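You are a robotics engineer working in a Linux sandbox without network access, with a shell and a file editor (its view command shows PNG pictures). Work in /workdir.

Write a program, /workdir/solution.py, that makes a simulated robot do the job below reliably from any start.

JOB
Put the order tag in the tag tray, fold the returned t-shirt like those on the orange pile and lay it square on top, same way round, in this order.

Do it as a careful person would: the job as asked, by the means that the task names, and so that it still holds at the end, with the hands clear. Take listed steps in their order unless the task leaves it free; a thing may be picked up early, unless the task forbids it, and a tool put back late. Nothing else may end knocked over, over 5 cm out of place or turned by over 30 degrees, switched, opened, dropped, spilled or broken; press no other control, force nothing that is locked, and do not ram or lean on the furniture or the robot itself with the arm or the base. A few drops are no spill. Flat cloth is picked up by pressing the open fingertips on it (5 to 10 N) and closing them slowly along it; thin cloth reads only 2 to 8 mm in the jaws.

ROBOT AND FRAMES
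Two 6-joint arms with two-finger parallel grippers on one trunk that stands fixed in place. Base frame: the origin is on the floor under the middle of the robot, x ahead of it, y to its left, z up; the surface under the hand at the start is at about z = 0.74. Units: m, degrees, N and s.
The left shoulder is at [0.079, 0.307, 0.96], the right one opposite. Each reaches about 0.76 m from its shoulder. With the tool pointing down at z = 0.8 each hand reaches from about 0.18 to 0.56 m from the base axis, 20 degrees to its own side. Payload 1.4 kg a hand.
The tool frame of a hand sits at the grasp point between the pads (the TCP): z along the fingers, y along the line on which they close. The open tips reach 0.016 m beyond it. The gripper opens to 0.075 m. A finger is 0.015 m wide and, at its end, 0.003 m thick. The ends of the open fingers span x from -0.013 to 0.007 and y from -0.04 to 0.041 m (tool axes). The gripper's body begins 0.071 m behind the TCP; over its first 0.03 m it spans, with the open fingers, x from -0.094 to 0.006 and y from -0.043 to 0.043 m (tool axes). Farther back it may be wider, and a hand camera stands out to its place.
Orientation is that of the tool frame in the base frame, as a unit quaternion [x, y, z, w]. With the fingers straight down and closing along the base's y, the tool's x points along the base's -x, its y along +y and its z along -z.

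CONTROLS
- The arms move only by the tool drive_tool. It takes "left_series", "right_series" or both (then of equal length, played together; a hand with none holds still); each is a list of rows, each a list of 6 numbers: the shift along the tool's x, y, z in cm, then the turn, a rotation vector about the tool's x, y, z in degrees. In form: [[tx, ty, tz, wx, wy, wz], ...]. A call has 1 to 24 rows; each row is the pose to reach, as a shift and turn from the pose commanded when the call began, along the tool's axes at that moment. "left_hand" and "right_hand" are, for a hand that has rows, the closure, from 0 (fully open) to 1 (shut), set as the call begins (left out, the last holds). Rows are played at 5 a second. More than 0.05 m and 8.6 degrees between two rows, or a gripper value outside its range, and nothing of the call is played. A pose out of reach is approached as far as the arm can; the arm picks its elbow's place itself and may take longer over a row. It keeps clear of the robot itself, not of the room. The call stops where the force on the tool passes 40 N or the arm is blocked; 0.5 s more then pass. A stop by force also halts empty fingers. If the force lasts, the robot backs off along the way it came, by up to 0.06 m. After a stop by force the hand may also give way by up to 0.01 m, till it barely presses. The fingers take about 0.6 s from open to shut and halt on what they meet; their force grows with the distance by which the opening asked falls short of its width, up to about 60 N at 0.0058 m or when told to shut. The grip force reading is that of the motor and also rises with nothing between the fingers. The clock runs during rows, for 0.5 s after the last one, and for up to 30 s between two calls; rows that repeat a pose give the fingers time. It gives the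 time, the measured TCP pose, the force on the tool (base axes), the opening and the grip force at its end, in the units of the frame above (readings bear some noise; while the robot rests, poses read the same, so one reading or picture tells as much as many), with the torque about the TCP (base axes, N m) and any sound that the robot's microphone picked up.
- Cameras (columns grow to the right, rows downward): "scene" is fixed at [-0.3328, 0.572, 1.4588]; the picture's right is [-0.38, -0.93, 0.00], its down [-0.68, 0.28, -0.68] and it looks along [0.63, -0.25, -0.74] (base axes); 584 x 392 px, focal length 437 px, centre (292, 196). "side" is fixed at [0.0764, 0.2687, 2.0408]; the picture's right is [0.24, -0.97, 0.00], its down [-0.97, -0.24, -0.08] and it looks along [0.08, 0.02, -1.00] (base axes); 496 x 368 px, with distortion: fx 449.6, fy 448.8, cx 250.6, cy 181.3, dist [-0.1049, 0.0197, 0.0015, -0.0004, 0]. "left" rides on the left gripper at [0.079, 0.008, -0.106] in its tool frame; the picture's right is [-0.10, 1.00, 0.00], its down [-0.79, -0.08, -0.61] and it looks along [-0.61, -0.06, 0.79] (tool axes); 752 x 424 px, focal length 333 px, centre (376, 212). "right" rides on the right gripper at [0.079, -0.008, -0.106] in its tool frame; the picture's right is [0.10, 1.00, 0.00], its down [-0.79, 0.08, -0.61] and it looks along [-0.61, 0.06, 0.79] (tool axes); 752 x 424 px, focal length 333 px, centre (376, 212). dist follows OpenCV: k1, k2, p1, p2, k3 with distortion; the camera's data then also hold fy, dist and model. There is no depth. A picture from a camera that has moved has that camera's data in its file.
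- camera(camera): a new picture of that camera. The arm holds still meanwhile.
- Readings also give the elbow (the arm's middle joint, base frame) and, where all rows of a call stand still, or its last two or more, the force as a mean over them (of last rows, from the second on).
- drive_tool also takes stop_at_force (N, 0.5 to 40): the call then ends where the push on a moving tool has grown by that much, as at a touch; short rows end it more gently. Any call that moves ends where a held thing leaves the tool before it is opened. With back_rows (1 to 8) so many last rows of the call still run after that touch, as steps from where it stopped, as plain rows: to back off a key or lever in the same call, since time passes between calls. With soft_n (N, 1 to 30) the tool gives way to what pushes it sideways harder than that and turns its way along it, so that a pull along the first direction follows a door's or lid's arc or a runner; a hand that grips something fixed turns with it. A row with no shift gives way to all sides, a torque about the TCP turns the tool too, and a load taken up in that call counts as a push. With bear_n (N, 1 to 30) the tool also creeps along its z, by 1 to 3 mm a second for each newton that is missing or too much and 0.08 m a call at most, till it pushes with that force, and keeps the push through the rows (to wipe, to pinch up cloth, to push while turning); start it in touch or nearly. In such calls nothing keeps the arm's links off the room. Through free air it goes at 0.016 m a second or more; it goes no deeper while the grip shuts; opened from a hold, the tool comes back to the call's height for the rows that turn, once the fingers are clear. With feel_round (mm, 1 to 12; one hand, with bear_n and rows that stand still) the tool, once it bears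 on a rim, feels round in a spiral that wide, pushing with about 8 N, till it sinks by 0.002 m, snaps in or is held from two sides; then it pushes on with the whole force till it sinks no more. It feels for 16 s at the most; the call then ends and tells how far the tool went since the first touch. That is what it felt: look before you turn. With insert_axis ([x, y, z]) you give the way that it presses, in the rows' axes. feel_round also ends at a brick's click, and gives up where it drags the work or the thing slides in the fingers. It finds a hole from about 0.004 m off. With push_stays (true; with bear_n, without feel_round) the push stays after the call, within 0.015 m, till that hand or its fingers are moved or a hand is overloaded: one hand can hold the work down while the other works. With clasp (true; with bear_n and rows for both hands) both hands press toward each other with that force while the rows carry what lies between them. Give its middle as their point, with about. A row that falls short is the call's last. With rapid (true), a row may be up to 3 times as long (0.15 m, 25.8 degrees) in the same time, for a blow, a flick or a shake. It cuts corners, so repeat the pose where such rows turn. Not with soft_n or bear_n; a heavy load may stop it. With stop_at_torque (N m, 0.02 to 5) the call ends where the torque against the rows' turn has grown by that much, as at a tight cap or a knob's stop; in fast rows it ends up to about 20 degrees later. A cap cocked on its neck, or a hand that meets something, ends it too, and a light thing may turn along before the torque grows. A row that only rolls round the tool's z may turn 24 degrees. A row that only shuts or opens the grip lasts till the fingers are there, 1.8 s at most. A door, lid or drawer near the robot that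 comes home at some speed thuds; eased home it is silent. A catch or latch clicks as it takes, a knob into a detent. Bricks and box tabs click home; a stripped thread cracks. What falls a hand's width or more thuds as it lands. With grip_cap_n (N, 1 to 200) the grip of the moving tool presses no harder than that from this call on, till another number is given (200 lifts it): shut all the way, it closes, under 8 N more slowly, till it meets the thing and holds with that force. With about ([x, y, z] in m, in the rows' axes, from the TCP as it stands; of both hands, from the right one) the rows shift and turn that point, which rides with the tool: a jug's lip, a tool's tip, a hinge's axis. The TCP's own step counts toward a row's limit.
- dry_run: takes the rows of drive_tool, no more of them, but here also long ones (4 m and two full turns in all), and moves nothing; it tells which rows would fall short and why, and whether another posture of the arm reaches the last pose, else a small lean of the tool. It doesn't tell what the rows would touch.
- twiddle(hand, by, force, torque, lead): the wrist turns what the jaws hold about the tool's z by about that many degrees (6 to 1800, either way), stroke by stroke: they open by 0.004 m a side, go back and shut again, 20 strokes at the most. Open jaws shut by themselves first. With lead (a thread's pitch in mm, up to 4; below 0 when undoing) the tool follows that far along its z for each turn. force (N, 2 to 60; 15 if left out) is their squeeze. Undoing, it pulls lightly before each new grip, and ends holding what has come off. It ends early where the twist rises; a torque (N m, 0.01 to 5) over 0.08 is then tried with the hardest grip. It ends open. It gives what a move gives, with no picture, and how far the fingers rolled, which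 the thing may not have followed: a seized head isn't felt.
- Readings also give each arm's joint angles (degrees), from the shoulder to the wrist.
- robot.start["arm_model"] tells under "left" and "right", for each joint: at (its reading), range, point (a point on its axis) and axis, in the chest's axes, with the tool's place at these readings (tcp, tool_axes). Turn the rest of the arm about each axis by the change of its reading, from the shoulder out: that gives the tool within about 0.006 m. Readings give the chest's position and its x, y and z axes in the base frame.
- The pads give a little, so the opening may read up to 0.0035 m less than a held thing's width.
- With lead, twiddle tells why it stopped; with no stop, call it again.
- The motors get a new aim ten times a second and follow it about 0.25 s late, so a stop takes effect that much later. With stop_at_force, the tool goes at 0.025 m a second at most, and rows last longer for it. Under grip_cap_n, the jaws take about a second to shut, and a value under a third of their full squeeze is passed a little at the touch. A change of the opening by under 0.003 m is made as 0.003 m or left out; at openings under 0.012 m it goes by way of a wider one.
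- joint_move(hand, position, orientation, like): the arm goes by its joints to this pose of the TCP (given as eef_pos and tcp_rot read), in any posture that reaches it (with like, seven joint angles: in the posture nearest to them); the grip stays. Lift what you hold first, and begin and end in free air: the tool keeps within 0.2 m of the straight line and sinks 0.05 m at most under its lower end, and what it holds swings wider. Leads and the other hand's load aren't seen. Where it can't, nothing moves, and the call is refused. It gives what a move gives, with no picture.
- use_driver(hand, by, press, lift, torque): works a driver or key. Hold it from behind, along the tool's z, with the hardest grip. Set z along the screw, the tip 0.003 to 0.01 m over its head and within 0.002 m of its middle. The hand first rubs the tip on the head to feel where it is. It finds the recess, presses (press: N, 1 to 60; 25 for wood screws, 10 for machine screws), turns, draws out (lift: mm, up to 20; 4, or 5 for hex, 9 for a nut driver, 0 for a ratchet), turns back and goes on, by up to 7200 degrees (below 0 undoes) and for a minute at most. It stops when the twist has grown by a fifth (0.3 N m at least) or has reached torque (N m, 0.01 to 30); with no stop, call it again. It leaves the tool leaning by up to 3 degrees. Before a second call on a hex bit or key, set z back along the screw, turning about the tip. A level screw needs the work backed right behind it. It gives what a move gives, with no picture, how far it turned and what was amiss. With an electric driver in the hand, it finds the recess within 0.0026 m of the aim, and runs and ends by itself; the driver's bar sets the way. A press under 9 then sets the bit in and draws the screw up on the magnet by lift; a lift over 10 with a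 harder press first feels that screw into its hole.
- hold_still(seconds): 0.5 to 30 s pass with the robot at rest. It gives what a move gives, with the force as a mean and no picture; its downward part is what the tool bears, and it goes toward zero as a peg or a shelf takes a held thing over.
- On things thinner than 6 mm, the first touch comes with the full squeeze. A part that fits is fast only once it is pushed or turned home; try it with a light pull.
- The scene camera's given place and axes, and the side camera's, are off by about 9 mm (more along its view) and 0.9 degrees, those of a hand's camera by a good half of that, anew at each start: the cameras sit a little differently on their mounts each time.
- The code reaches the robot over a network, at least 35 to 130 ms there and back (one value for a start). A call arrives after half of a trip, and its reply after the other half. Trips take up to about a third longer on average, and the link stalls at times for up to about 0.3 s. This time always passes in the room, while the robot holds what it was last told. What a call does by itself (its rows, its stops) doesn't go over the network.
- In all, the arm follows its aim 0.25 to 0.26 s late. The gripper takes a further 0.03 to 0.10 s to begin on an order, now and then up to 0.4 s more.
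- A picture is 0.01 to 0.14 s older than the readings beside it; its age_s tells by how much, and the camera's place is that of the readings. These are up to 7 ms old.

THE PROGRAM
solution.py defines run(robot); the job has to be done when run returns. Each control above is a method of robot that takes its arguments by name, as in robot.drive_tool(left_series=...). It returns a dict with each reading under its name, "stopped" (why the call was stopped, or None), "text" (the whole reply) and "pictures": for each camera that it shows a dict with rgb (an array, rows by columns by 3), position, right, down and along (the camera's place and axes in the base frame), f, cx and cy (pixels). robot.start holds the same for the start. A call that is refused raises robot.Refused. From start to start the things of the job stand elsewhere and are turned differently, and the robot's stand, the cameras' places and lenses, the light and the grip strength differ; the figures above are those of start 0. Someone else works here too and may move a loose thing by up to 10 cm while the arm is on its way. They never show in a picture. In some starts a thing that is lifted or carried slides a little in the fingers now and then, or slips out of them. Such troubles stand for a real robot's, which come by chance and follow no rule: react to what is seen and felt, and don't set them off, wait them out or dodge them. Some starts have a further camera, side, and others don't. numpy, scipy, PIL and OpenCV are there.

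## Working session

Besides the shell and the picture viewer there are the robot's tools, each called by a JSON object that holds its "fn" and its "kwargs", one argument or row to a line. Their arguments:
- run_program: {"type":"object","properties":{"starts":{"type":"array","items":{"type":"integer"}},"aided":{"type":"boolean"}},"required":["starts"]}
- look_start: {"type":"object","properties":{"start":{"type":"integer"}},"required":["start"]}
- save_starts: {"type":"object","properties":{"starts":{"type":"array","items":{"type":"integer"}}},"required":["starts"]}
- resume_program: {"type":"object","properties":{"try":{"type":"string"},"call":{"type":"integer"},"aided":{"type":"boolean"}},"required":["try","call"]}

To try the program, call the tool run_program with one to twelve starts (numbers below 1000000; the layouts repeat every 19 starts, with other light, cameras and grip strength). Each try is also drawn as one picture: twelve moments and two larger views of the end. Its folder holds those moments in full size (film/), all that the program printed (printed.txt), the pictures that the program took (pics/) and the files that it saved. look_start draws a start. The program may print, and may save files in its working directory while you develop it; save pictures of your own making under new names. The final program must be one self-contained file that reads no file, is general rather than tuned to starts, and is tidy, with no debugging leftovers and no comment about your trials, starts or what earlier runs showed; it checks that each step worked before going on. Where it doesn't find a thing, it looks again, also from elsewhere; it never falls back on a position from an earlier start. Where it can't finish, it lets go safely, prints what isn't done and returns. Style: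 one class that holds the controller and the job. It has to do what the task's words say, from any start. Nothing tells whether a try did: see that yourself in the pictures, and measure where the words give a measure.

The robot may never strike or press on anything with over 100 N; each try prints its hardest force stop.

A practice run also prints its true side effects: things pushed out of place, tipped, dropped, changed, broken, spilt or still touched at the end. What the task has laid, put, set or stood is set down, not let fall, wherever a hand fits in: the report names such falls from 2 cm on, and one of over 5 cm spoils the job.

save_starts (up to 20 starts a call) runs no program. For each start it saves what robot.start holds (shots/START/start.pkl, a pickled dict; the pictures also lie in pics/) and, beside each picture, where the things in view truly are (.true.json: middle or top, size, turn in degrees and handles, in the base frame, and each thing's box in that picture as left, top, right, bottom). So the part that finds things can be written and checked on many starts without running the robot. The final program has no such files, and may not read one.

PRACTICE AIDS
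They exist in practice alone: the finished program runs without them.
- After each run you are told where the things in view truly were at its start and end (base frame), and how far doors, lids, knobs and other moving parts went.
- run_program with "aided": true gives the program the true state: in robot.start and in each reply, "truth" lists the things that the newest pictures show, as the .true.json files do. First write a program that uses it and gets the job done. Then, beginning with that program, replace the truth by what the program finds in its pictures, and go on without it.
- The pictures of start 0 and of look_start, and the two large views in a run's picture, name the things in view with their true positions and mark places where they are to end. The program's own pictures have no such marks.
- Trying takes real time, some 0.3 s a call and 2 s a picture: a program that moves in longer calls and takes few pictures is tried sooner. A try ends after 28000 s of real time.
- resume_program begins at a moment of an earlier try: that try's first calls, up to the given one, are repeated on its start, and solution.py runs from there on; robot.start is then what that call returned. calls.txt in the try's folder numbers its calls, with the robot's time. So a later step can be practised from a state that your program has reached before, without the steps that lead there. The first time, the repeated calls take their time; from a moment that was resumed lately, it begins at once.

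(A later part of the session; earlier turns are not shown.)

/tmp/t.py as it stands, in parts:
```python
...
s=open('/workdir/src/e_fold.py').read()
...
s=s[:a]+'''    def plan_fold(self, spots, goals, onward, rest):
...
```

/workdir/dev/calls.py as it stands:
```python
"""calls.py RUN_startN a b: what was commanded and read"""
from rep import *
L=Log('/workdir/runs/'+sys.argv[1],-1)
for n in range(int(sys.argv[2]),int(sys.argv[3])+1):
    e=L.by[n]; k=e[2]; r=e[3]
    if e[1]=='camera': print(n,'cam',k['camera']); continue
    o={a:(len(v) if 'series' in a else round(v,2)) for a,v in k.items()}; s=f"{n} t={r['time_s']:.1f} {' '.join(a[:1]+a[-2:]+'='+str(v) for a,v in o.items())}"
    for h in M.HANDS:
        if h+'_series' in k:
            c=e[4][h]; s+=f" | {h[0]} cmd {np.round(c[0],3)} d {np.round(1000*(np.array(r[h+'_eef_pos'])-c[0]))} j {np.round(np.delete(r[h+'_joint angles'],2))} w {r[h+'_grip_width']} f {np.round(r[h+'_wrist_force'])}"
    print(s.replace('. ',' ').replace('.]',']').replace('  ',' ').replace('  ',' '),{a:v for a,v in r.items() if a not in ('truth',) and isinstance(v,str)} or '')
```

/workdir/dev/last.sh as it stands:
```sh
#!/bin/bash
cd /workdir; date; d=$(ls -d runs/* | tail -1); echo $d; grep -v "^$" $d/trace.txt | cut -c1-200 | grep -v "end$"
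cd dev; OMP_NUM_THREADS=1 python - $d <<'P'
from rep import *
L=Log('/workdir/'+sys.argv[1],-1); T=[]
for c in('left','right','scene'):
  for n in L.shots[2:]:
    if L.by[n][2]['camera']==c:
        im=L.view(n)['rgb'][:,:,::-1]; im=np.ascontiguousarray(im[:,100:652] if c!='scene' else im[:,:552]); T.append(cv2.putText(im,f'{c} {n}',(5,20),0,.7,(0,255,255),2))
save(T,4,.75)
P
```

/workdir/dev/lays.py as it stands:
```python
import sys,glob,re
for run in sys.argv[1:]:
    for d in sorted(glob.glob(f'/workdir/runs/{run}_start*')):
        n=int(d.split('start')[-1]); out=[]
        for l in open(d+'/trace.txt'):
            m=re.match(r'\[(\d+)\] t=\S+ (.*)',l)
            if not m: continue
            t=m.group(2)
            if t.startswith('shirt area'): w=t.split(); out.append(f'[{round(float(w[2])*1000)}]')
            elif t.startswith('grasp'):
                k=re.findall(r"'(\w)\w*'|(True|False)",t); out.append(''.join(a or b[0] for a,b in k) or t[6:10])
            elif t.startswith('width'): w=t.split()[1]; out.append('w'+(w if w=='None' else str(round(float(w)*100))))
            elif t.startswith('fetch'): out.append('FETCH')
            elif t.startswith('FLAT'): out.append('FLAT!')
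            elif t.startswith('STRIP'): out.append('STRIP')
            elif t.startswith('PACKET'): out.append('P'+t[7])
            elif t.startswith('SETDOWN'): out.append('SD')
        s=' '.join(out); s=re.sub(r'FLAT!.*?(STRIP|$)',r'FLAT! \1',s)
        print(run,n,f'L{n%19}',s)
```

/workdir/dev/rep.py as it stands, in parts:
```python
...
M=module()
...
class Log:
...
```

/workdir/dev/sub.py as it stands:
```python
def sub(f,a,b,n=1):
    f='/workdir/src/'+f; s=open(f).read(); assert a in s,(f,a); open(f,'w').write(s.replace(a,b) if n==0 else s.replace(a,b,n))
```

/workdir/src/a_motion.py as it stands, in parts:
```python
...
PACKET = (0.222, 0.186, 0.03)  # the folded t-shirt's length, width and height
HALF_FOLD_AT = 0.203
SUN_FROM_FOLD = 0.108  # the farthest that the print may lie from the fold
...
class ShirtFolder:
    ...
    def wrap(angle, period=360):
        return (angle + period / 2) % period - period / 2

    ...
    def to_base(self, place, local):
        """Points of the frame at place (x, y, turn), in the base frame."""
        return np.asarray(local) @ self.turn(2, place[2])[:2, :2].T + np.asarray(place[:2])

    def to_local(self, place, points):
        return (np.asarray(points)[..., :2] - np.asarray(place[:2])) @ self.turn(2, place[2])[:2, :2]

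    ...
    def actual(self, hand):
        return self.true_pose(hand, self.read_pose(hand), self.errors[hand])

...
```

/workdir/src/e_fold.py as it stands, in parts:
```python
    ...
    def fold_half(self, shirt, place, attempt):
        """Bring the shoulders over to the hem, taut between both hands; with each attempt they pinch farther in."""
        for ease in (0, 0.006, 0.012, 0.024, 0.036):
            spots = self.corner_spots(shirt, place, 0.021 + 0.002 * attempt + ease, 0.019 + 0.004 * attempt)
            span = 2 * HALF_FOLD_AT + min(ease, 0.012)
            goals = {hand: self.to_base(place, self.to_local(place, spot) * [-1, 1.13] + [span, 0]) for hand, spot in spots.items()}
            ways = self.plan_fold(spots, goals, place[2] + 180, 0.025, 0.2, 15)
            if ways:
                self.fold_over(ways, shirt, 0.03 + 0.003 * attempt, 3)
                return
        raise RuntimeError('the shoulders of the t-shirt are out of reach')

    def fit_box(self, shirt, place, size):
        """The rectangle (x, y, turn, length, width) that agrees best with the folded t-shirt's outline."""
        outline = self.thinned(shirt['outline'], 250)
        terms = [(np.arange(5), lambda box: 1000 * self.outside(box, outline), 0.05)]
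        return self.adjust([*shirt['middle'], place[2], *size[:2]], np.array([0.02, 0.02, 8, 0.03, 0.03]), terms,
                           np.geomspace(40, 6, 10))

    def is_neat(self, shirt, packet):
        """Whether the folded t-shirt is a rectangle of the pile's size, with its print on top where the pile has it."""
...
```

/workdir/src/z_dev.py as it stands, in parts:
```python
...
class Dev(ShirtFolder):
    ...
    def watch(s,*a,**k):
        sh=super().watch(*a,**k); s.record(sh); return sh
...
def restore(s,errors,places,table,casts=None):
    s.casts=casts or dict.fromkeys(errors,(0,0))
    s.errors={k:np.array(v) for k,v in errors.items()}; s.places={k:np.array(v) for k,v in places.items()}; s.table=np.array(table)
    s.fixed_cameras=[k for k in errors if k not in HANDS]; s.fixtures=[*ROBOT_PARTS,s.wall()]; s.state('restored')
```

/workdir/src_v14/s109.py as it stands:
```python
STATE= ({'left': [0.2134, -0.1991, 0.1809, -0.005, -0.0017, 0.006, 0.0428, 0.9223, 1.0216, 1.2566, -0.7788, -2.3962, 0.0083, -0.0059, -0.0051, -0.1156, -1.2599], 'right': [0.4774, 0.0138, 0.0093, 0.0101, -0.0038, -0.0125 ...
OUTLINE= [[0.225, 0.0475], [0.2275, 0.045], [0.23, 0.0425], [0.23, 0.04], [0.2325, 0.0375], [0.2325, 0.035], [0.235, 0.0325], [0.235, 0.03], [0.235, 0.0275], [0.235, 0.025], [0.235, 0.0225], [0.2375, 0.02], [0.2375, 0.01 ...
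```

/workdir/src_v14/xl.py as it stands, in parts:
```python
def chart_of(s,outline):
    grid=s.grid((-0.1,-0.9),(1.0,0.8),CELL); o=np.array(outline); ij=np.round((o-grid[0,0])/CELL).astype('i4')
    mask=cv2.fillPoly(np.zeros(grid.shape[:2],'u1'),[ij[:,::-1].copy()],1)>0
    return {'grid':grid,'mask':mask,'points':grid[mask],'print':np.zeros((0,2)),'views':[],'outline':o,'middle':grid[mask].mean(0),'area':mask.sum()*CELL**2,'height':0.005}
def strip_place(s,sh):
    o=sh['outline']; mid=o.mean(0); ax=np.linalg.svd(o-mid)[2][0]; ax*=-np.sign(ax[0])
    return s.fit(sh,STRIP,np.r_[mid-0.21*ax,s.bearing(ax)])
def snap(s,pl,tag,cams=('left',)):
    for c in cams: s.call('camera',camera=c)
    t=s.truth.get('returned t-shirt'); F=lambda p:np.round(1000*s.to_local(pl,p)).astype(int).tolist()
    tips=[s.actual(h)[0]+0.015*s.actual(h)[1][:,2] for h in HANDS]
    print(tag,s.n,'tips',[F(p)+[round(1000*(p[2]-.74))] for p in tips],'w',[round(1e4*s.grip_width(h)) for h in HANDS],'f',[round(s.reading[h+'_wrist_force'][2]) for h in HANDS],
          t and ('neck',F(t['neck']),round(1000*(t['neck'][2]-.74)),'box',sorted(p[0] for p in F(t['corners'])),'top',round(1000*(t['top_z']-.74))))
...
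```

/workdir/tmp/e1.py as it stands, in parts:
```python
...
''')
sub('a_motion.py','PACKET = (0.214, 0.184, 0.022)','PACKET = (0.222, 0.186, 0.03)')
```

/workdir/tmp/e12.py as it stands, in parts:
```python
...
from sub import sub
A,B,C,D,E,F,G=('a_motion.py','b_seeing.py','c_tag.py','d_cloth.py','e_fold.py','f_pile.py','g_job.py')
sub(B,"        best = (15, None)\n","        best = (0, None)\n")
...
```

View /workdir/tmp/m.png

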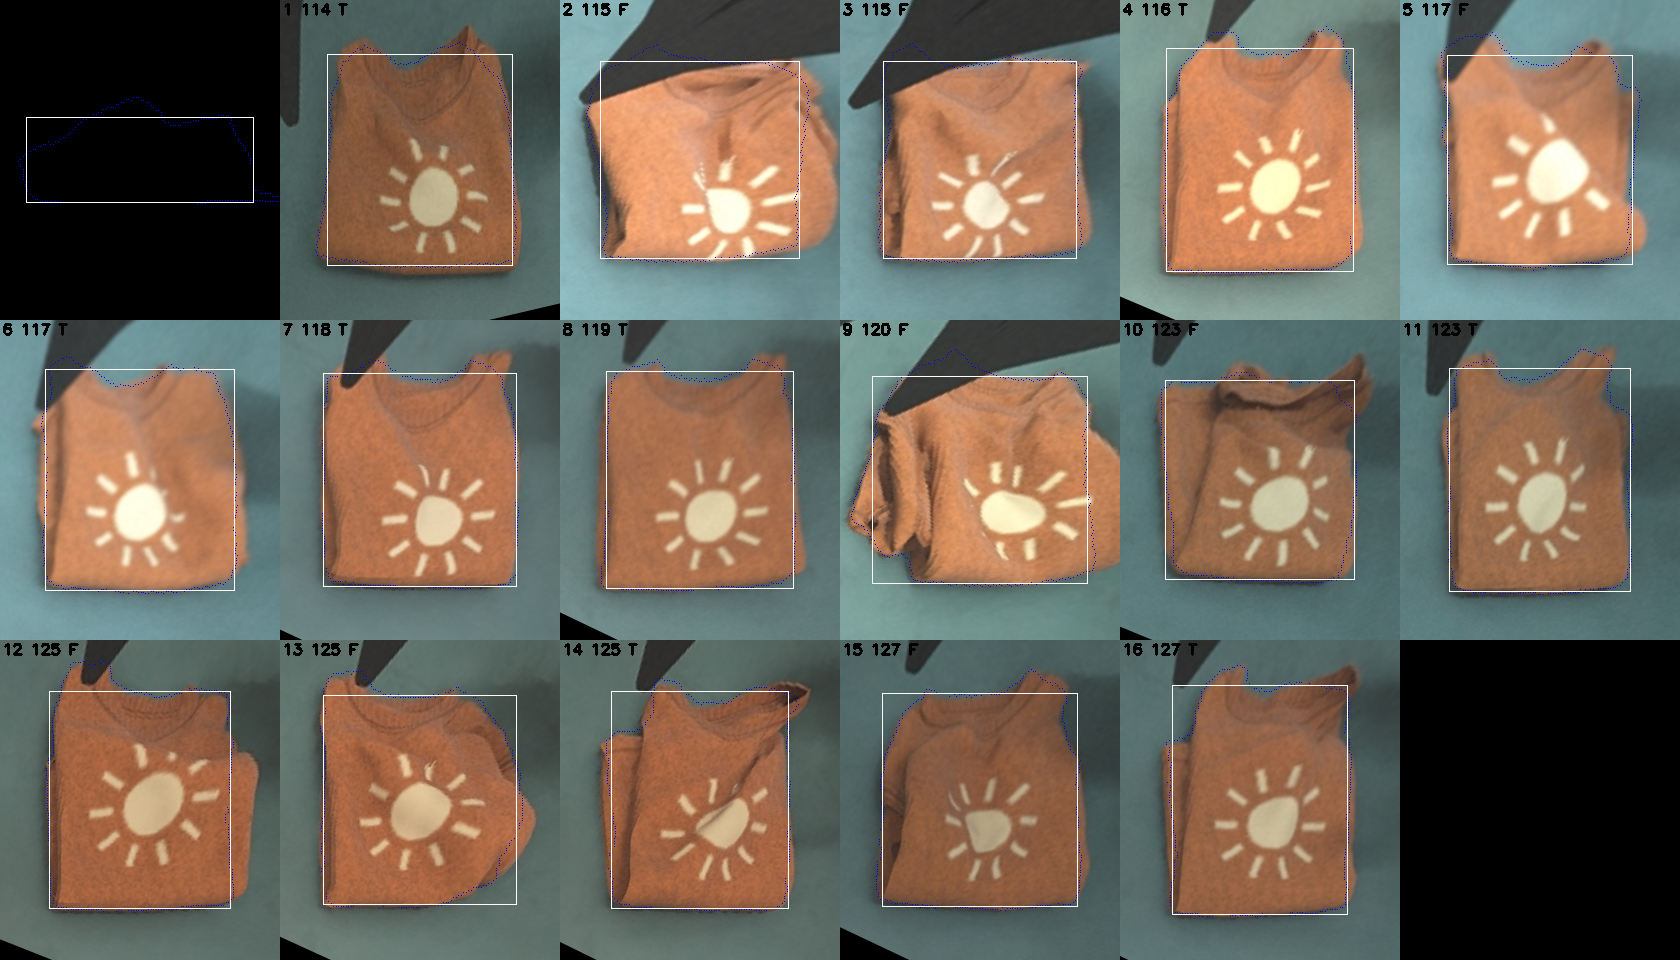

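```bash
cd /workdir; cp -r src src_v15; cd dev; python - <<'P'
from sub import sub
sub('a_motion.py','HALF_FOLD_AT = 0.203','HALF_FOLD_AT = 0.228')
sub('e_fold.py','place[2] + 180, 0.025, 0.2, 15)','place[2] + 180, 0.028, 0.22, 15)')
P
cd ..; cat > src/x15.py <<'P'
def main(s):
    restore(s,*STATE); sh=chart_of(s,OUTLINE); pl=strip_place(s,sh)
    mv=s.move
    def move(w,*a,**k):
        r=mv(w,*a,**k)
        if len(w)==2 and s.holding['left'] and 'bear_n' not in k and s.actual('left')[0][0]>.5: snap(s,pl,'m',('left','right'))
        return r
    s.move=move
    s.fold_half(sh,pl,0); s.move=mv
    sh=s.watch(s.to_base(pl,(0.08,0)),0.012); pk=s.fit_box(sh,(0,0,s.wrap(pl[2]+180)),PACKET); s.is_neat(sh,pk); snap(s,pl,'end',())
    a=s.to_local(pl,sh['outline'])[:,0]; print('far',a.min(),'fold',a.max())
P
./mk.sh src/s109.py src/xl.py src/x15.py
```

```text
(no output)
```

{"fn": "resume_program", "kwargs": {
  "try": "042_start109",
  "call": 463,
  "aided": true
}}

```text
start 109: the program ran to its end; ended at 767 s after 37 calls; force stops 0; side effects: rn tray was pushed out of place; picture: runs/050_start109/film.png
truly, at the start (base frame, m): order tag middle [0.307, 0.264, 0.749], turned -46.0 degrees; tray top [0.52, 0.24, 0.744], turned -90.0 degrees; returned t-shirt middle [0.52, -0.15, 0.762], its own corners (two of the hem, then the upper outer ends) [[0.465, -0.158, 0.743], [0.525, -0.146, 0.742], [0.533, -0.219, 0.741], [0.51, -0.027, 0.741]], the middle of its top edge [0.574, -0.13, 0.742], 22% lying open; tag tray middle [0.52, 0.24, 0.757], turned -90.0 degrees
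truly, at the end (base frame, m): order tag middle [0.525, 0.407, 0.753], turned -93.0 degrees; tray top [0.523, 0.406, 0.744], turned -90.0 degrees; returned t-shirt middle [0.558, 0.024, 0.754], its own corners (two of the hem, then the upper outer ends) [[0.64, 0.024, 0.751], [0.668, -0.003, 0.752], [0.559, 0.027, 0.749], [0.581, 0.08, 0.749]], the middle of its top edge [0.66, 0.006, 0.755], 26% lying open; folded orange t-shirt middle [0.431, -0.463, 0.792], turned -66.0 degrees; folded orange t-shirt middle [0.437, -0.473, 0.771], turned -65.0 degrees; folded orange t-shirt middle [0.44, -0.463, 0.75], turned -68.0 degrees; tag tray middle [0.523, 0.406, 0.757], turned -90.0 degrees
m 17 tips [[60, -77, 41], [53, 74, 39]] w [29, 15] f [1, 0] ('neck', [71, 8], 44, 'box', [-7, 4, 198, 203], 'top', 63)
m 20 tips [[60, -77, 40], [52, 74, 38]] w [199, 204] f [1, 2] ('neck', [77, 12], 35, 'box', [-7, 4, 198, 204], 'top', 59)
m 23 tips [[34, -87, 36], [23, 81, 39]] w [199, 204] f [-2, 2] ('neck', [51, 10], 37, 'box', [-7, 4, 199, 204], 'top', 66)
end 37 tips [[446, -447, 284], [417, 492, 286]] w [0, 0] f [0, 0] ('neck', [1, 1], 15, 'box', [-7, 21, 199, 204], 'top', 38)
far -0.013432799011503915 fold 0.20826602964181407
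```

```bash
cd /workdir; dev/last.sh
```

```text
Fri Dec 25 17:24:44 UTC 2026
runs/050_start109
[8] t=738/31 EMPTY ['left']
[14] t=744/47 pinch left [0.265 0.098] shift [-1.  4.] miss [12. -9.  3.] tilt 28 w 0.003
[14] t=744/47 pinch right [ 0.253 -0.046] shift [-0. -2.] miss [-0.  3.  9.] tilt 12 w 0.002
[37] t=767/83 shirt area 0.04 open 0.26
[37] t=767/83 PACKET True [ 0.562  0.012 -0.006  0.211  0.188] out 0.006 sun [-0.053 -0.014 -6.257]
```

View /workdir/tmp/m.png

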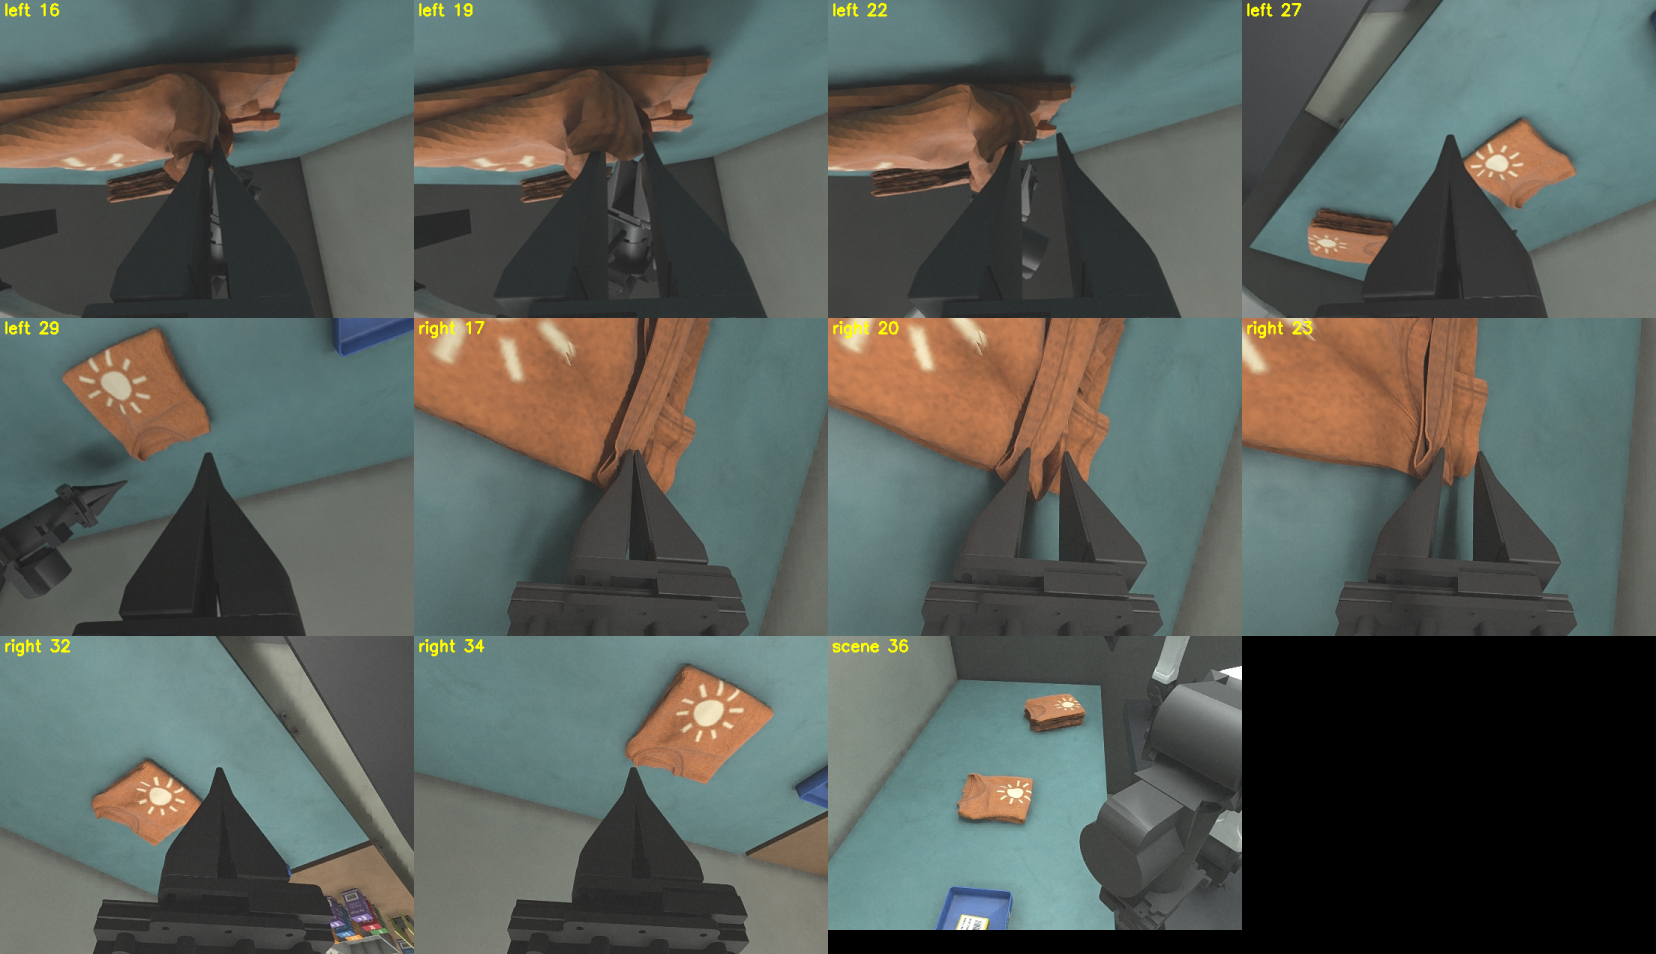

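```bash
cd /workdir/dev; sed -n '/STRIP/,$p' ../runs/049_start113/trace.txt | cut -c1-200 | head -20; OMP_NUM_THREADS=1 python calls.py 049_start113 600 636 | cut -c1-260; cat pics.py
```

```text
[584] t=876/2785 STRIP
[593] t=923/2913 EMPTY ['left']
[599] t=934/2967 pinch left [0.335 0.078] shift [0. 2.] miss [13. -6.  1.] tilt 28 w 0.003
[599] t=934/2967 pinch right [ 0.331 -0.058] shift [-5. -8.] miss [5. 3. 8.] tilt 28 w 0.002
[633] t=976/3145 shirt area 0.019 open 0.24
[633] t=976/3145 PACKET False [ 0.327 -0.341  0.568  0.083  0.227] out 0.055 sun None
[633] t=976/3145 FAILED RuntimeError('the t-shirt is not folded neatly')
[633] t=976/3145 SETDOWN {'left': False, 'right': False}
[635] t=978/3150 STEP fold_and_pile
[647] t=988/3185 pile guess [ 0.586 -0.555 27.564] seen [ 0.585 -0.553 27.439] [ 0.58  -0.548 26.   ] [[1.0, -11.0, 1.0], [8.0, -5.0, -2.0]]
[683] t=1033/3330 FAILED RuntimeError('the t-shirt is not to be seen')
[683] t=1033/3330 SETDOWN {'left': False, 'right': False}
[685] t=1035/3334 STEP fold_and_pile
[697] t=1045/3366 pile guess [ 0.585 -0.553 27.439] seen [ 0.586 -0.553 28.009] [ 0.58  -0.548 26.   ] [[1.0, -11.0, 1.0], [8.0, -5.0, -2.0]]
[733] t=1090/3512 FAILED RuntimeError('the t-shirt is not to be seen')
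[733] t=1090/3512 SETDOWN {'left': False, 'right': False}
[735] t=1092/3516 STEP fold_and_pile
[747] t=1102/3550 pile guess [ 0.586 -0.553 28.009] seen [ 0.586 -0.553 27.629] [ 0.58  -0.548 26.   ] [[1.0, -11.0, 1.0], [8.0, -5.0, -2.0]]
[783] t=1146/3687 shirt area 0.004 open 0.07
[783] t=1146/3687 grasp None
600 t=937.5 les=16 res=16 | l cmd [0.702 0.072 0.773] d [-3 -2 2] j [ 17 74 47 9 67 -49] w 0.0021 f [ 3 -0 -0] | r cmd [ 0.709 -0.073 0.78 ] d [-2 1 6] j [ 15 73 52 4 59 -72] w 0.0023 f [-4 -1 1] 
601 t=938.6 les=1 lnd=0.73 res=1 rnd=0.73 | l cmd [0.702 0.072 0.773] d [-2 -2 1] j [ 17 74 48 7 67 -49] w 0.0201 f [-1 1 0] | r cmd [ 0.709 -0.073 0.78 ] d [-1 0 7] j [ 15 73 53 3 59 -72] w 0.0204 f [0 0 1] 
602 t=939.8 les=3 res=3 | l cmd [0.729 0.079 0.771] d [-2 -3 4] j [ 16 77 50 -4 67 -65] w 0.0201 f [-5 1 2] | r cmd [ 0.736 -0.082 0.778] d [-2 1 4] j [ 14 78 49 -6 59 -73] w 0.0204 f [-5 -1 2] 
603 t=940.8 les=2 res=2 | l cmd [0.729 0.079 0.841] d [-1 -3 -1] j [ 16 69 50 4 67 -65] w 0.0201 f [ 0 -0 -2] | r cmd [ 0.735 -0.082 0.848] d [-1 1 -1] j [ 14 70 50 2 59 -73] w 0.0204 f [-1 0 -1] 
604 t=941.8 les=1 lnd=1.0 res=1 rnd=1.0 | l cmd [0.729 0.078 0.841] d [-1 -1 -1] j [ 16 69 51 3 67 -65] w 0.0016 f [ 4 -1 -0] | r cmd [ 0.735 -0.082 0.848] d [-0 1 2] j [ 14 70 49 2 59 -73] w 0.0008 f [-2 -0 0] 
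605 t=943.2 les=4 | l cmd [0.729 0.079 0.771] d [ 0 -1 6] j [ 16 77 50 -4 67 -65] w 0.0016 f [-4 1 1] 
606 t=944.4 les=1 lnd=0.33 | l cmd [0.729 0.079 0.771] d [ 2 -1 9] j [ 16 77 50 -6 67 -66] w 0.0503 f [0 0 1] 
607 t=945.4 les=2 | l cmd [0.71 0.097 0.785] d [ 1 -2 3] j [ 15 69 65 -11 66 -66] w 0.0503 f [ 4 -2 -2] 
608 t=946.4 les=2 | l cmd [0.71 0.097 0.855] d [-0 -0 -1] j [ 15 61 64 -3 66 -66] w 0.0503 f [ 1 1 -2] 
609 t=947.5 les=1 lnd=1.0 | l cmd [0.71 0.097 0.854] d [-0 -0 0] j [ 15 60 64 -2 66 -66] w 0.0 f [ 2 -0 -1] 
610 t=950.2 rid=1 les=10 lnd=1.0 | l cmd [0.295 0.112 1.045] d [-0 -1 2] j [39 8 80 82 90 -1] w 0.0 f [ 1 -1 1] 
611 cam left
612 t=951.9 rid=1 les=5 lnd=1.0 | l cmd [0.445 0.195 1.044] d [-3 2 2] j [16 27 54 83 91 0] w 0.0 f [ 0 -0 1] 
613 cam left
614 t=954.5 rid=1 les=9 | l cmd [0.23 0.456 1.046] d [-0 1 3] j [-42 -5 93 84 92 2] w 0.0 f [1 1 1] 
615 t=957.1 rid=1 res=10 rnd=1.0 | r cmd [ 0.294 -0.095 1.04 ] d [ 1 -3 -2] j [41 11 78 81 90 -1] w 0.0007 f [2 1 1] 
616 cam right
617 t=958.8 rid=1 res=5 rnd=1.0 | r cmd [ 0.439 -0.186 1.041] d [-0 -2 0] j [17 26 57 81 90 -0] w 0.0007 f [-3 -1 -2] 
618 cam right
619 t=961.6 rid=1 res=9 | r cmd [ 0.22 -0.461 1.039] d [-0 2 3] j [-44 -6 95 83 91 -0] w 0.0007 f [2 0 0] 
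620 cam scene
621 cam side
622 t=964.4 rid=1 les=9 lnd=1.0 | l cmd [0.202 0.035 1.046] d [ 1 -1 1] j [62 8 79 82 90 -1] w 0.0 f [-1 2 -0] 
623 cam left
624 t=967.0 rid=1 les=9 lnd=1.0 | l cmd [0.452 0.358 1.044] d [2 3 1] j [-8 28 54 83 92 0] w 0.0 f [-2 -0 -1] 
625 cam left
626 t=968.7 rid=1 les=5 | l cmd [0.23 0.456 1.046] d [-1 7 1] j [-43 -4 93 83 92 1] w 0.0 f [1 1 2] 
627 t=971.1 rid=1 res=9 rnd=1.0 | r cmd [ 0.202 -0.018 1.042] d [-2 2 0] j [64 12 76 82 90 1] w 0.0007 f [-1 -1 -2] 
628 cam right
629 t=973.7 rid=1 res=9 rnd=1.0 | r cmd [ 0.448 -0.352 1.04 ] d [-1 1 6] j [-7 28 53 85 91 -0] w 0.0007 f [ 0 -0 1] 
630 cam right
631 t=975.7 rid=1 res=6 | r cmd [ 0.22 -0.461 1.039] d [-2 -4 0] j [-45 -5 95 82 91 -2] w 0.0007 f [-2 1 -2] 
632 cam scene
633 cam side
634 t=977.1 rid=1 res=1 | r cmd [ 0.22 -0.461 1.039] d [-0 -0 -0] j [-45 -6 95 83 91 -1] w 0.0007 f [ 1 -1 1] 
635 t=977.9 rid=1 les=1 | l cmd [0.23 0.456 1.046] d [-1 -1 0] j [-42 -6 94 84 92 2] w 0.0 f [-1 0 -0] 
636 t=979.5 rid=1 les=5 lnd=1.0 | l cmd [0.384 0.276 1.006] d [-1 -7 2] j [ 3 19 75 83 90 19] w 0.0 f [ 1 -0 0] 
"""pics.py RUN_startN n1,n2,... [cols] [scale]: logged pictures at or after these calls"""
from rep import *
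L=Log('/workdir/runs/'+sys.argv[1],-1); N=[min(k for k in L.shots if k>=int(n)) for n in sys.argv[2].split(',')]
T=[cv2.putText(np.ascontiguousarray(L.view(n)['rgb'][:,:,::-1]),str(n),(5,20),0,.7,(0,255,255),2) for n in N]
save(T,int(sys.argv[3]) if len(sys.argv)>3 else 2,float(sys.argv[4]) if len(sys.argv)>4 else 1)
```

View /workdir/runs/049_start121/film.png

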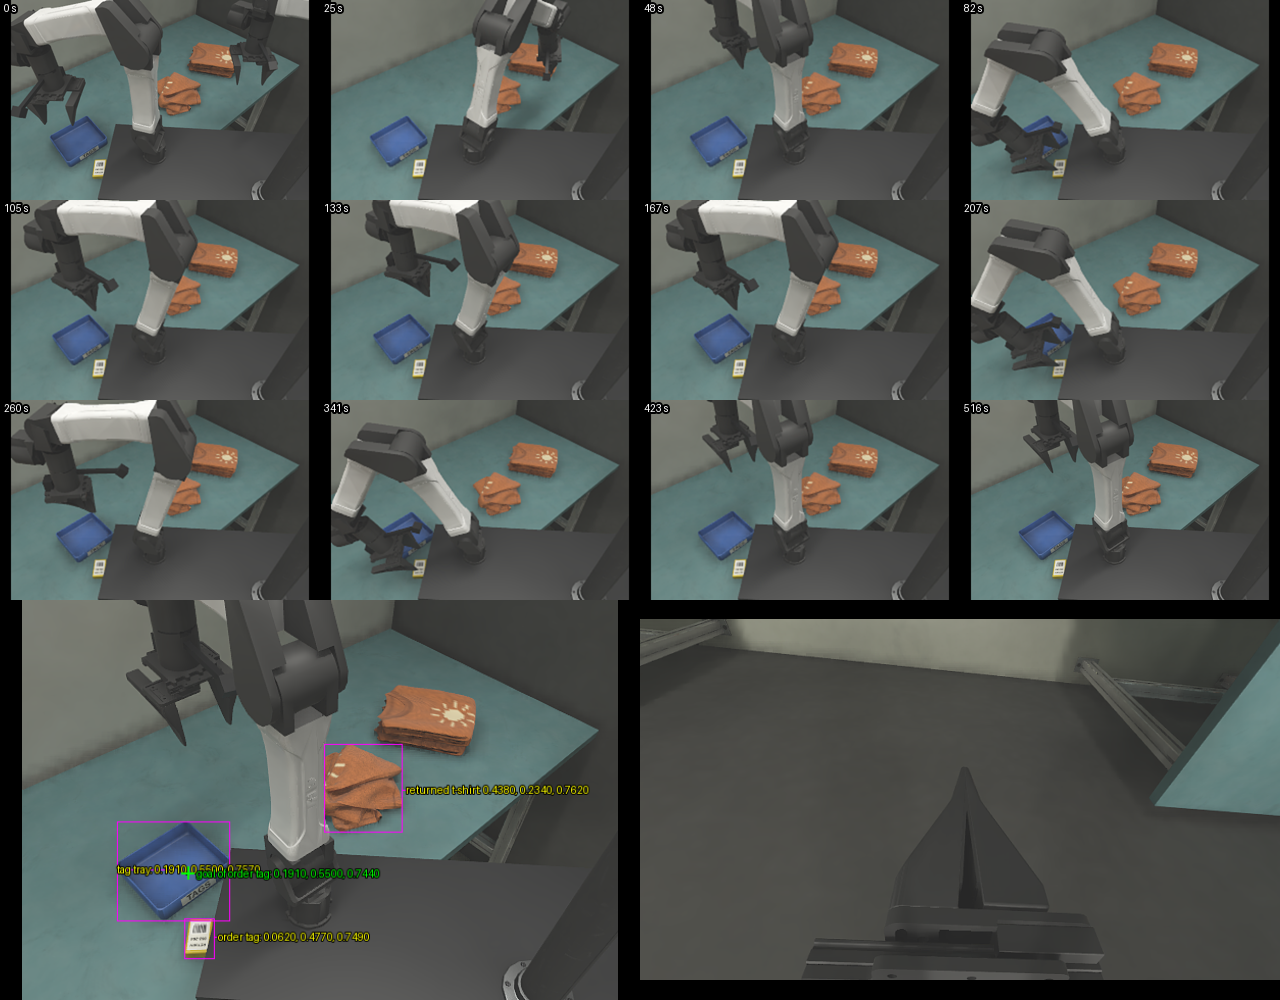

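```bash
cd /workdir/dev; OMP_NUM_THREADS=1 python calls.py 049_start121 48 70 | cut -c1-200; OMP_NUM_THREADS=1 python - <<'P'
from rep import *
import collections
H=collections.Counter()
for d in sorted(glob.glob('/workdir/runs/04[29]_start*')):
    L=Log(d,-1)
    for k,v in L.by.items():
        if v[1]=='drive_tool':
            for h in M.HANDS:
                if v[2].get(h+'_hand')==1.0 and len(v[2][h+'_series'])==1: H[('bear' if 'bear_n' in v[2] else 'air',round(v[3][h+'_grip_width']*1e4))]+=1
for t in('air','bear'): print(t,sorted((w,n) for (a,w),n in H.items() if a==t))
P
OMP_NUM_THREADS=1 python pics.py 049_start121 43,46,51,65,79,121 3 0.7
```

```text
48 t=65.4 rid=1 les=5 lnd=1.0 | l cmd [0.026 0.473 1.003] d [ 0 -1 -1] j [-98 -15 112 79 90 -14] w 0.0 f [1 1 0] 
49 cam left
50 t=67.3 les=5 lnd=0.0 | l cmd [0.053 0.491 0.819] d [-1 -0 1] j [-94 24 122 54 89 4] w 0.0744 f [-1 -2 -0] 
51 cam left
52 t=68.5 les=2 | l cmd [0.053 0.488 0.794] d [-1 -0 1] j [-94 28 124 48 89 4] w 0.0744 f [-1 -1 0] 
53 t=70.8 sce=10 les=3 | l cmd [0.054 0.489 0.758] d [ 1 -3 11] j [-94 35 123 45 88 4] w 0.0744 f [-0 -0 1] {'stopped': "stopped in row 3 (left hand): the force on the tool changed by as much as was a
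54 t=71.6 les=1 lnd=0.0 | l cmd [0.055 0.486 0.769] d [-0 2 0] j [-94 35 123 45 88 4] w 0.0744 f [ 1 -1 1] 
55 t=72.7 les=2 | l cmd [0.056 0.485 0.839] d [ 1 3 -2] j [-94 23 120 59 88 4] w 0.0744 f [-0 1 -1] 
56 t=74.5 rid=1 les=6 lnd=1.0 | l cmd [0.151 0.457 1.002] d [ 2 1 -2] j [-64 -13 111 79 90 18] w 0.0 f [-0 0 -1] 
57 cam left
58 t=76.3 rid=1 les=5 lnd=1.0 | l cmd [0.093 0.477 1.002] d [ 1 1 -0] j [-76 -13 111 79 91 -13] w 0.0 f [-0 1 0] 
59 cam left
60 t=78.2 rid=1 les=5 lnd=1.0 | l cmd [0.087 0.475 1.002] d [ 2 1 -1] j [-84 -15 112 79 91 18] w 0.0 f [0 1 1] 
61 cam left
62 t=80.0 rid=1 les=5 lnd=1.0 | l cmd [0.027 0.473 1.003] d [ 2 -0 0] j [-96 -15 112 79 90 -13] w 0.0 f [ 0 -0 -0] 
63 cam left
64 t=82.0 les=5 lnd=0.0 | l cmd [0.054 0.49 0.819] d [-1 1 1] j [-94 25 122 54 89 4] w 0.075 f [-0 0 1] 
65 cam left
66 t=83.2 les=2 | l cmd [0.054 0.488 0.794] d [-2 1 1] j [-94 28 123 49 89 4] w 0.075 f [-0 0 1] 
67 t=85.3 sce=10 les=3 | l cmd [0.055 0.488 0.758] d [-0 -1 12] j [-94 34 123 45 88 4] w 0.075 f [-0 -1 0] {'stopped': "stopped in row 3 (left hand): the force on the tool changed by as much as was as
68 t=86.1 les=1 lnd=0.0 | l cmd [0.055 0.487 0.77 ] d [-0 1 0] j [-94 34 123 45 88 4] w 0.075 f [-0 -2 1] 
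69 t=87.1 les=2 | l cmd [0.056 0.485 0.84 ] d [ 1 1 -0] j [-93 23 120 60 88 5] w 0.075 f [-0 0 -1] 
70 t=89.0 rid=1 les=6 lnd=1.0 | l cmd [0.152 0.455 1.002] d [2 0 0] j [-63 -13 111 79 90 18] w 0.0 f [-1 -0 -1] 
air [(0, 906), (8, 1), (15, 1), (16, 2), (18, 1), (20, 1), (23, 1), (24, 5), (25, 3), (26, 11), (27, 10), (29, 1), (75, 1), (392, 3), (393, 3), (394, 6), (395, 6), (396, 3), (398, 1), (401, 1), (616, 1)]
bear [(0, 19), (2, 2), (3, 1), (4, 2), (5, 1), (6, 1), (10, 1), (12, 1), (13, 1), (14, 2), (15, 1), (16, 2), (17, 6), (18, 11), (19, 7), (20, 13), (21, 12), (22, 20), (23, 16), (24, 22), (25, 20), (26, 24), (27, 21), (28, 32), (29, 33), (30, 6), (31, 34), (32, 61), (33, 10), (34, 44), (35, 48), (36, 72), (37, 22), (38, 31), (39, 37), (40, 38), (41, 20), (42, 29), (43, 32), (44, 25), (45, 5), (46, 15), (47, 11), (48, 11), (49, 8), (50, 4), (51, 5), (52, 3), (53, 6), (54, 1), (55, 7), (58, 1), (59, 4), (60, 3), (61, 4), (62, 5), (64, 1), (65, 4), (66, 1), (67, 3), (69, 2), (70, 2), (74, 1), (76, 1), (80, 1)]
```

View /workdir/tmp/m.png

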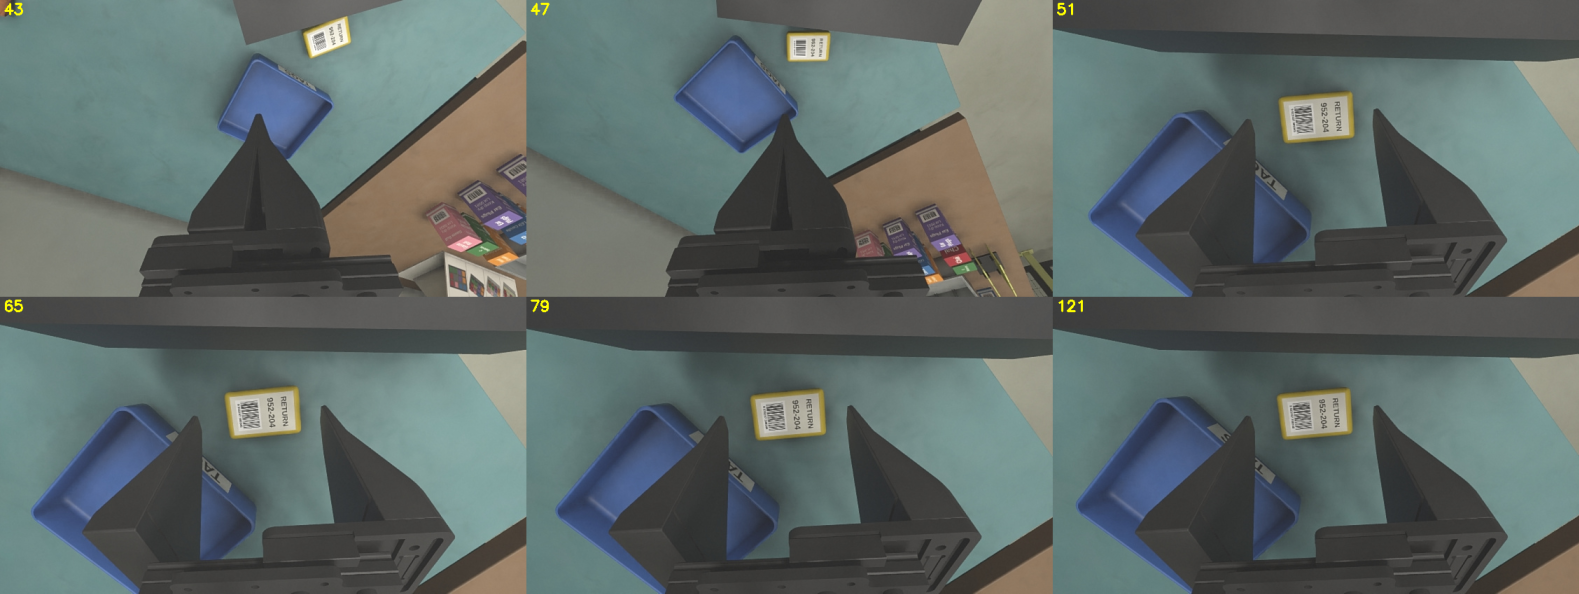

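```bash
cd /workdir/dev; python lays.py 049; head -20 ../runs/049_start117/trace.txt | cut -c1-200; cat folds.py; OMP_NUM_THREADS=1 python folds.py 049 115,120,127 0.002 6
```

```text
049 113 L18 [31] any wNone SD [47] any w47 [69] hhT w28 [133] ssT w39 [141] hhF w27 [115] hsF w36 [134] ssT w37 [111] hsT w30 [120] hhT w29 [131] ssF w48 [117] hhT w30 [140] FLAT! STRIP [19] PF SD SD SD [4] None FETCH SD SD SD
049 114 L0 [31] [30] None FETCH [50] any w42 [83] hhT w27 [128] ssF w35 [141] hhT w29 [139] FLAT! STRIP [39] PT
049 115 L1 [33] None FETCH [41] any w48 [78] hhF w36 [132] hsT w31 [128] hhT w22 [113] ssF w40 [135] hsF w34 [132] hhT w30 [128] ssF w39 [122] hhT w32 [138] FLAT! STRIP [41] PF SD [40] any w17 [49] any w26 [61] any w44 [81] hhF w32 [128] ssF w40 [109] hhT w33 [139] FLAT! STRIP [39] PF SD [38]
049 116 L2 [33] any w29 [72] hhF w28 [86] hhT w30 [144] FLAT! STRIP [42] PT
049 117 L3 SD [33] any w19 [64] any w34 [100] ssF w34 [132] hsT w36 [143] hhT w27 [132] ssF w44 [126] hhT w30 [145] FLAT! STRIP [40] PF SD [40] any w16 [43] any w26 [65] shF w26 [72] ssF w31 [74] hhT w29 [141] FLAT! STRIP [41] PT
049 118 L4 [36] any w29 [68] hsF w32 [112] hhF w28 [130] hsF w35 [130] hhT w26 [104] hsF w28 [97] hsT w28 [104] shT w34 [138] hhT w28 [115] ssF w43 [121] hhT w29 [140] FLAT! STRIP [42] PT
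049 119 L5 [32] any w36 [61] any w32 [91] ssF w29 [86] hsT w31 [128] ssF w42 [100] hhT w30 [143] FLAT! STRIP [41] PT
049 120 L6 [31] None FETCH [30] None FETCH [34] None FETCH [49] None FETCH [55] any w47 [90] hsT w47 [86] any w46 [88] hhT w29 [78] ssF w36 [138] ssF w42 [126] hhT w30 [131] FLAT! STRIP [45] PF SD [44] any w29 [65] shF w32 [113] any w36 [136] shF w34 [136] any w44 [127]
049 121 L7 SD SD SD SD SD
049 123 L9 [33] any w22 [87] ssF w33 [124] ssF w48 [115] hhT w30 [141] FLAT! STRIP [37] PF SD [37] any w15 SD [38] any w44 [86] hhT wNone SD [40] None FETCH [50] any w45 [73] hsF w21 [110] ssF w40 [102] hhT w32 [141] FLAT! STRIP [40] PT
049 125 L11 [32] any w29 [76] hhT w26 [128] ssF w36 [141] hhT w30 [142] FLAT! STRIP [41] PF SD [42] any w16 SD [47] any w26 [63] any w36 [119] ssF w34 [103] hhT w28 [135] FLAT! STRIP [40] PF SD [40] any w16 [48] any w30 [75] hhT w25 [122] ssF w36 [142] hhT w29 [144] FLAT! STRIP [38] PT
049 127 L13 [33] any w22 [82] hsT w22 [59] any w41 [103] hhT w30 [132] FLAT! STRIP [42] PF SD [42] any w18 [42] any w46 [82] hhT w25 [117] hsF w35 [119] shT w35 [130] hhT w28 [123] ssF w45 [127] hhT w30 [147] FLAT! STRIP [40] PT
[0] t=0/0 STEP survey
[49] t=50/85 STEP put_tag_in_tray
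[63] t=83/106 STOP stopped in row 7 (left hand): the held thing left the tool; the commanded pose is now the measured one
[63] t=83/106 SHORT left cmd [0.573 0.189 0.818] read [0.542 0.112 0.816] 8.848 [-4.3, 1.7, -0.1]
[139] t=168/185 FAILED RuntimeError('the tag is not in the tray')
[139] t=168/185 SETDOWN {'left': False, 'right': False}
[141] t=171/186 STEP put_tag_in_tray
[169] t=200/215 STEP fold_and_pile
[177] t=207/222 pile guess [  0.538  -0.635 -24.124] seen [  0.531  -0.626 -23.996] [  0.541  -0.622 -25.   ] [[1.0, -5.0, 1.0], [5.0, 3.0, -1.0]]
[177] t=207/223 tray from [ 0.572  0.192 89.584] to [ 0.58   0.36  89.584]
[193] t=229/245 TRAY True [ 0.582  0.36  89.345] [0.579, 0.357, 0.757] -90.0
[217] t=256/272 shirt area 0.033 open 0.22
[217] t=256/273 grasp any
[225] t=268/325 pinch left [ 0.478 -0.147] shift [-2.  4.] miss [-5. -1. 10.] tilt 36 w 0.004
[225] t=268/325 pinch right [ 0.523 -0.321] shift [-3.  1.] miss [-1.  4.  4.] tilt 4 w 0.004
[227] t=273/360 width 0.186
[227] t=273/361 lay 0.186 [0.37 0.   0.  ] 0.25
[246] t=299/461 shirt area 0.064 open 0.41
[246] t=299/461 grasp any
[254] t=310/495 pinch left [0.539 0.15 ] shift [-4.  2.] miss [-0. -4.  2.] tilt 12 w 0.005
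"""folds.py RUN starts [res]: the looks from FLAT on, one row per fold"""
from seq import *
R=[]; res=float(sys.argv[3]) if len(sys.argv)>3 else 0.0018; cols=int(sys.argv[4]) if len(sys.argv)>4 else 6
for s in sys.argv[2].split(','):
    d=f'/workdir/runs/{sys.argv[1]}_start{s}'; L=Log(d,-1); N=[n for n,t,x in L.data if t=='shirt']; P=panels(d,res=res,size=0.54)
    for n in [n for n,t,x in L.states if t=='flat']:
        i=max(k for k,m in enumerate(N) if m<=n); stop=min([m for m,t,x in L.states if m>n and t in('flat','slid','laid','end')]+[1e9])
        r=[P[k]() for k in range(i,len(N)) if N[k]<=stop][:cols]; R+=r+[0*r[0]]*(cols-len(r))
save(R,cols)
```

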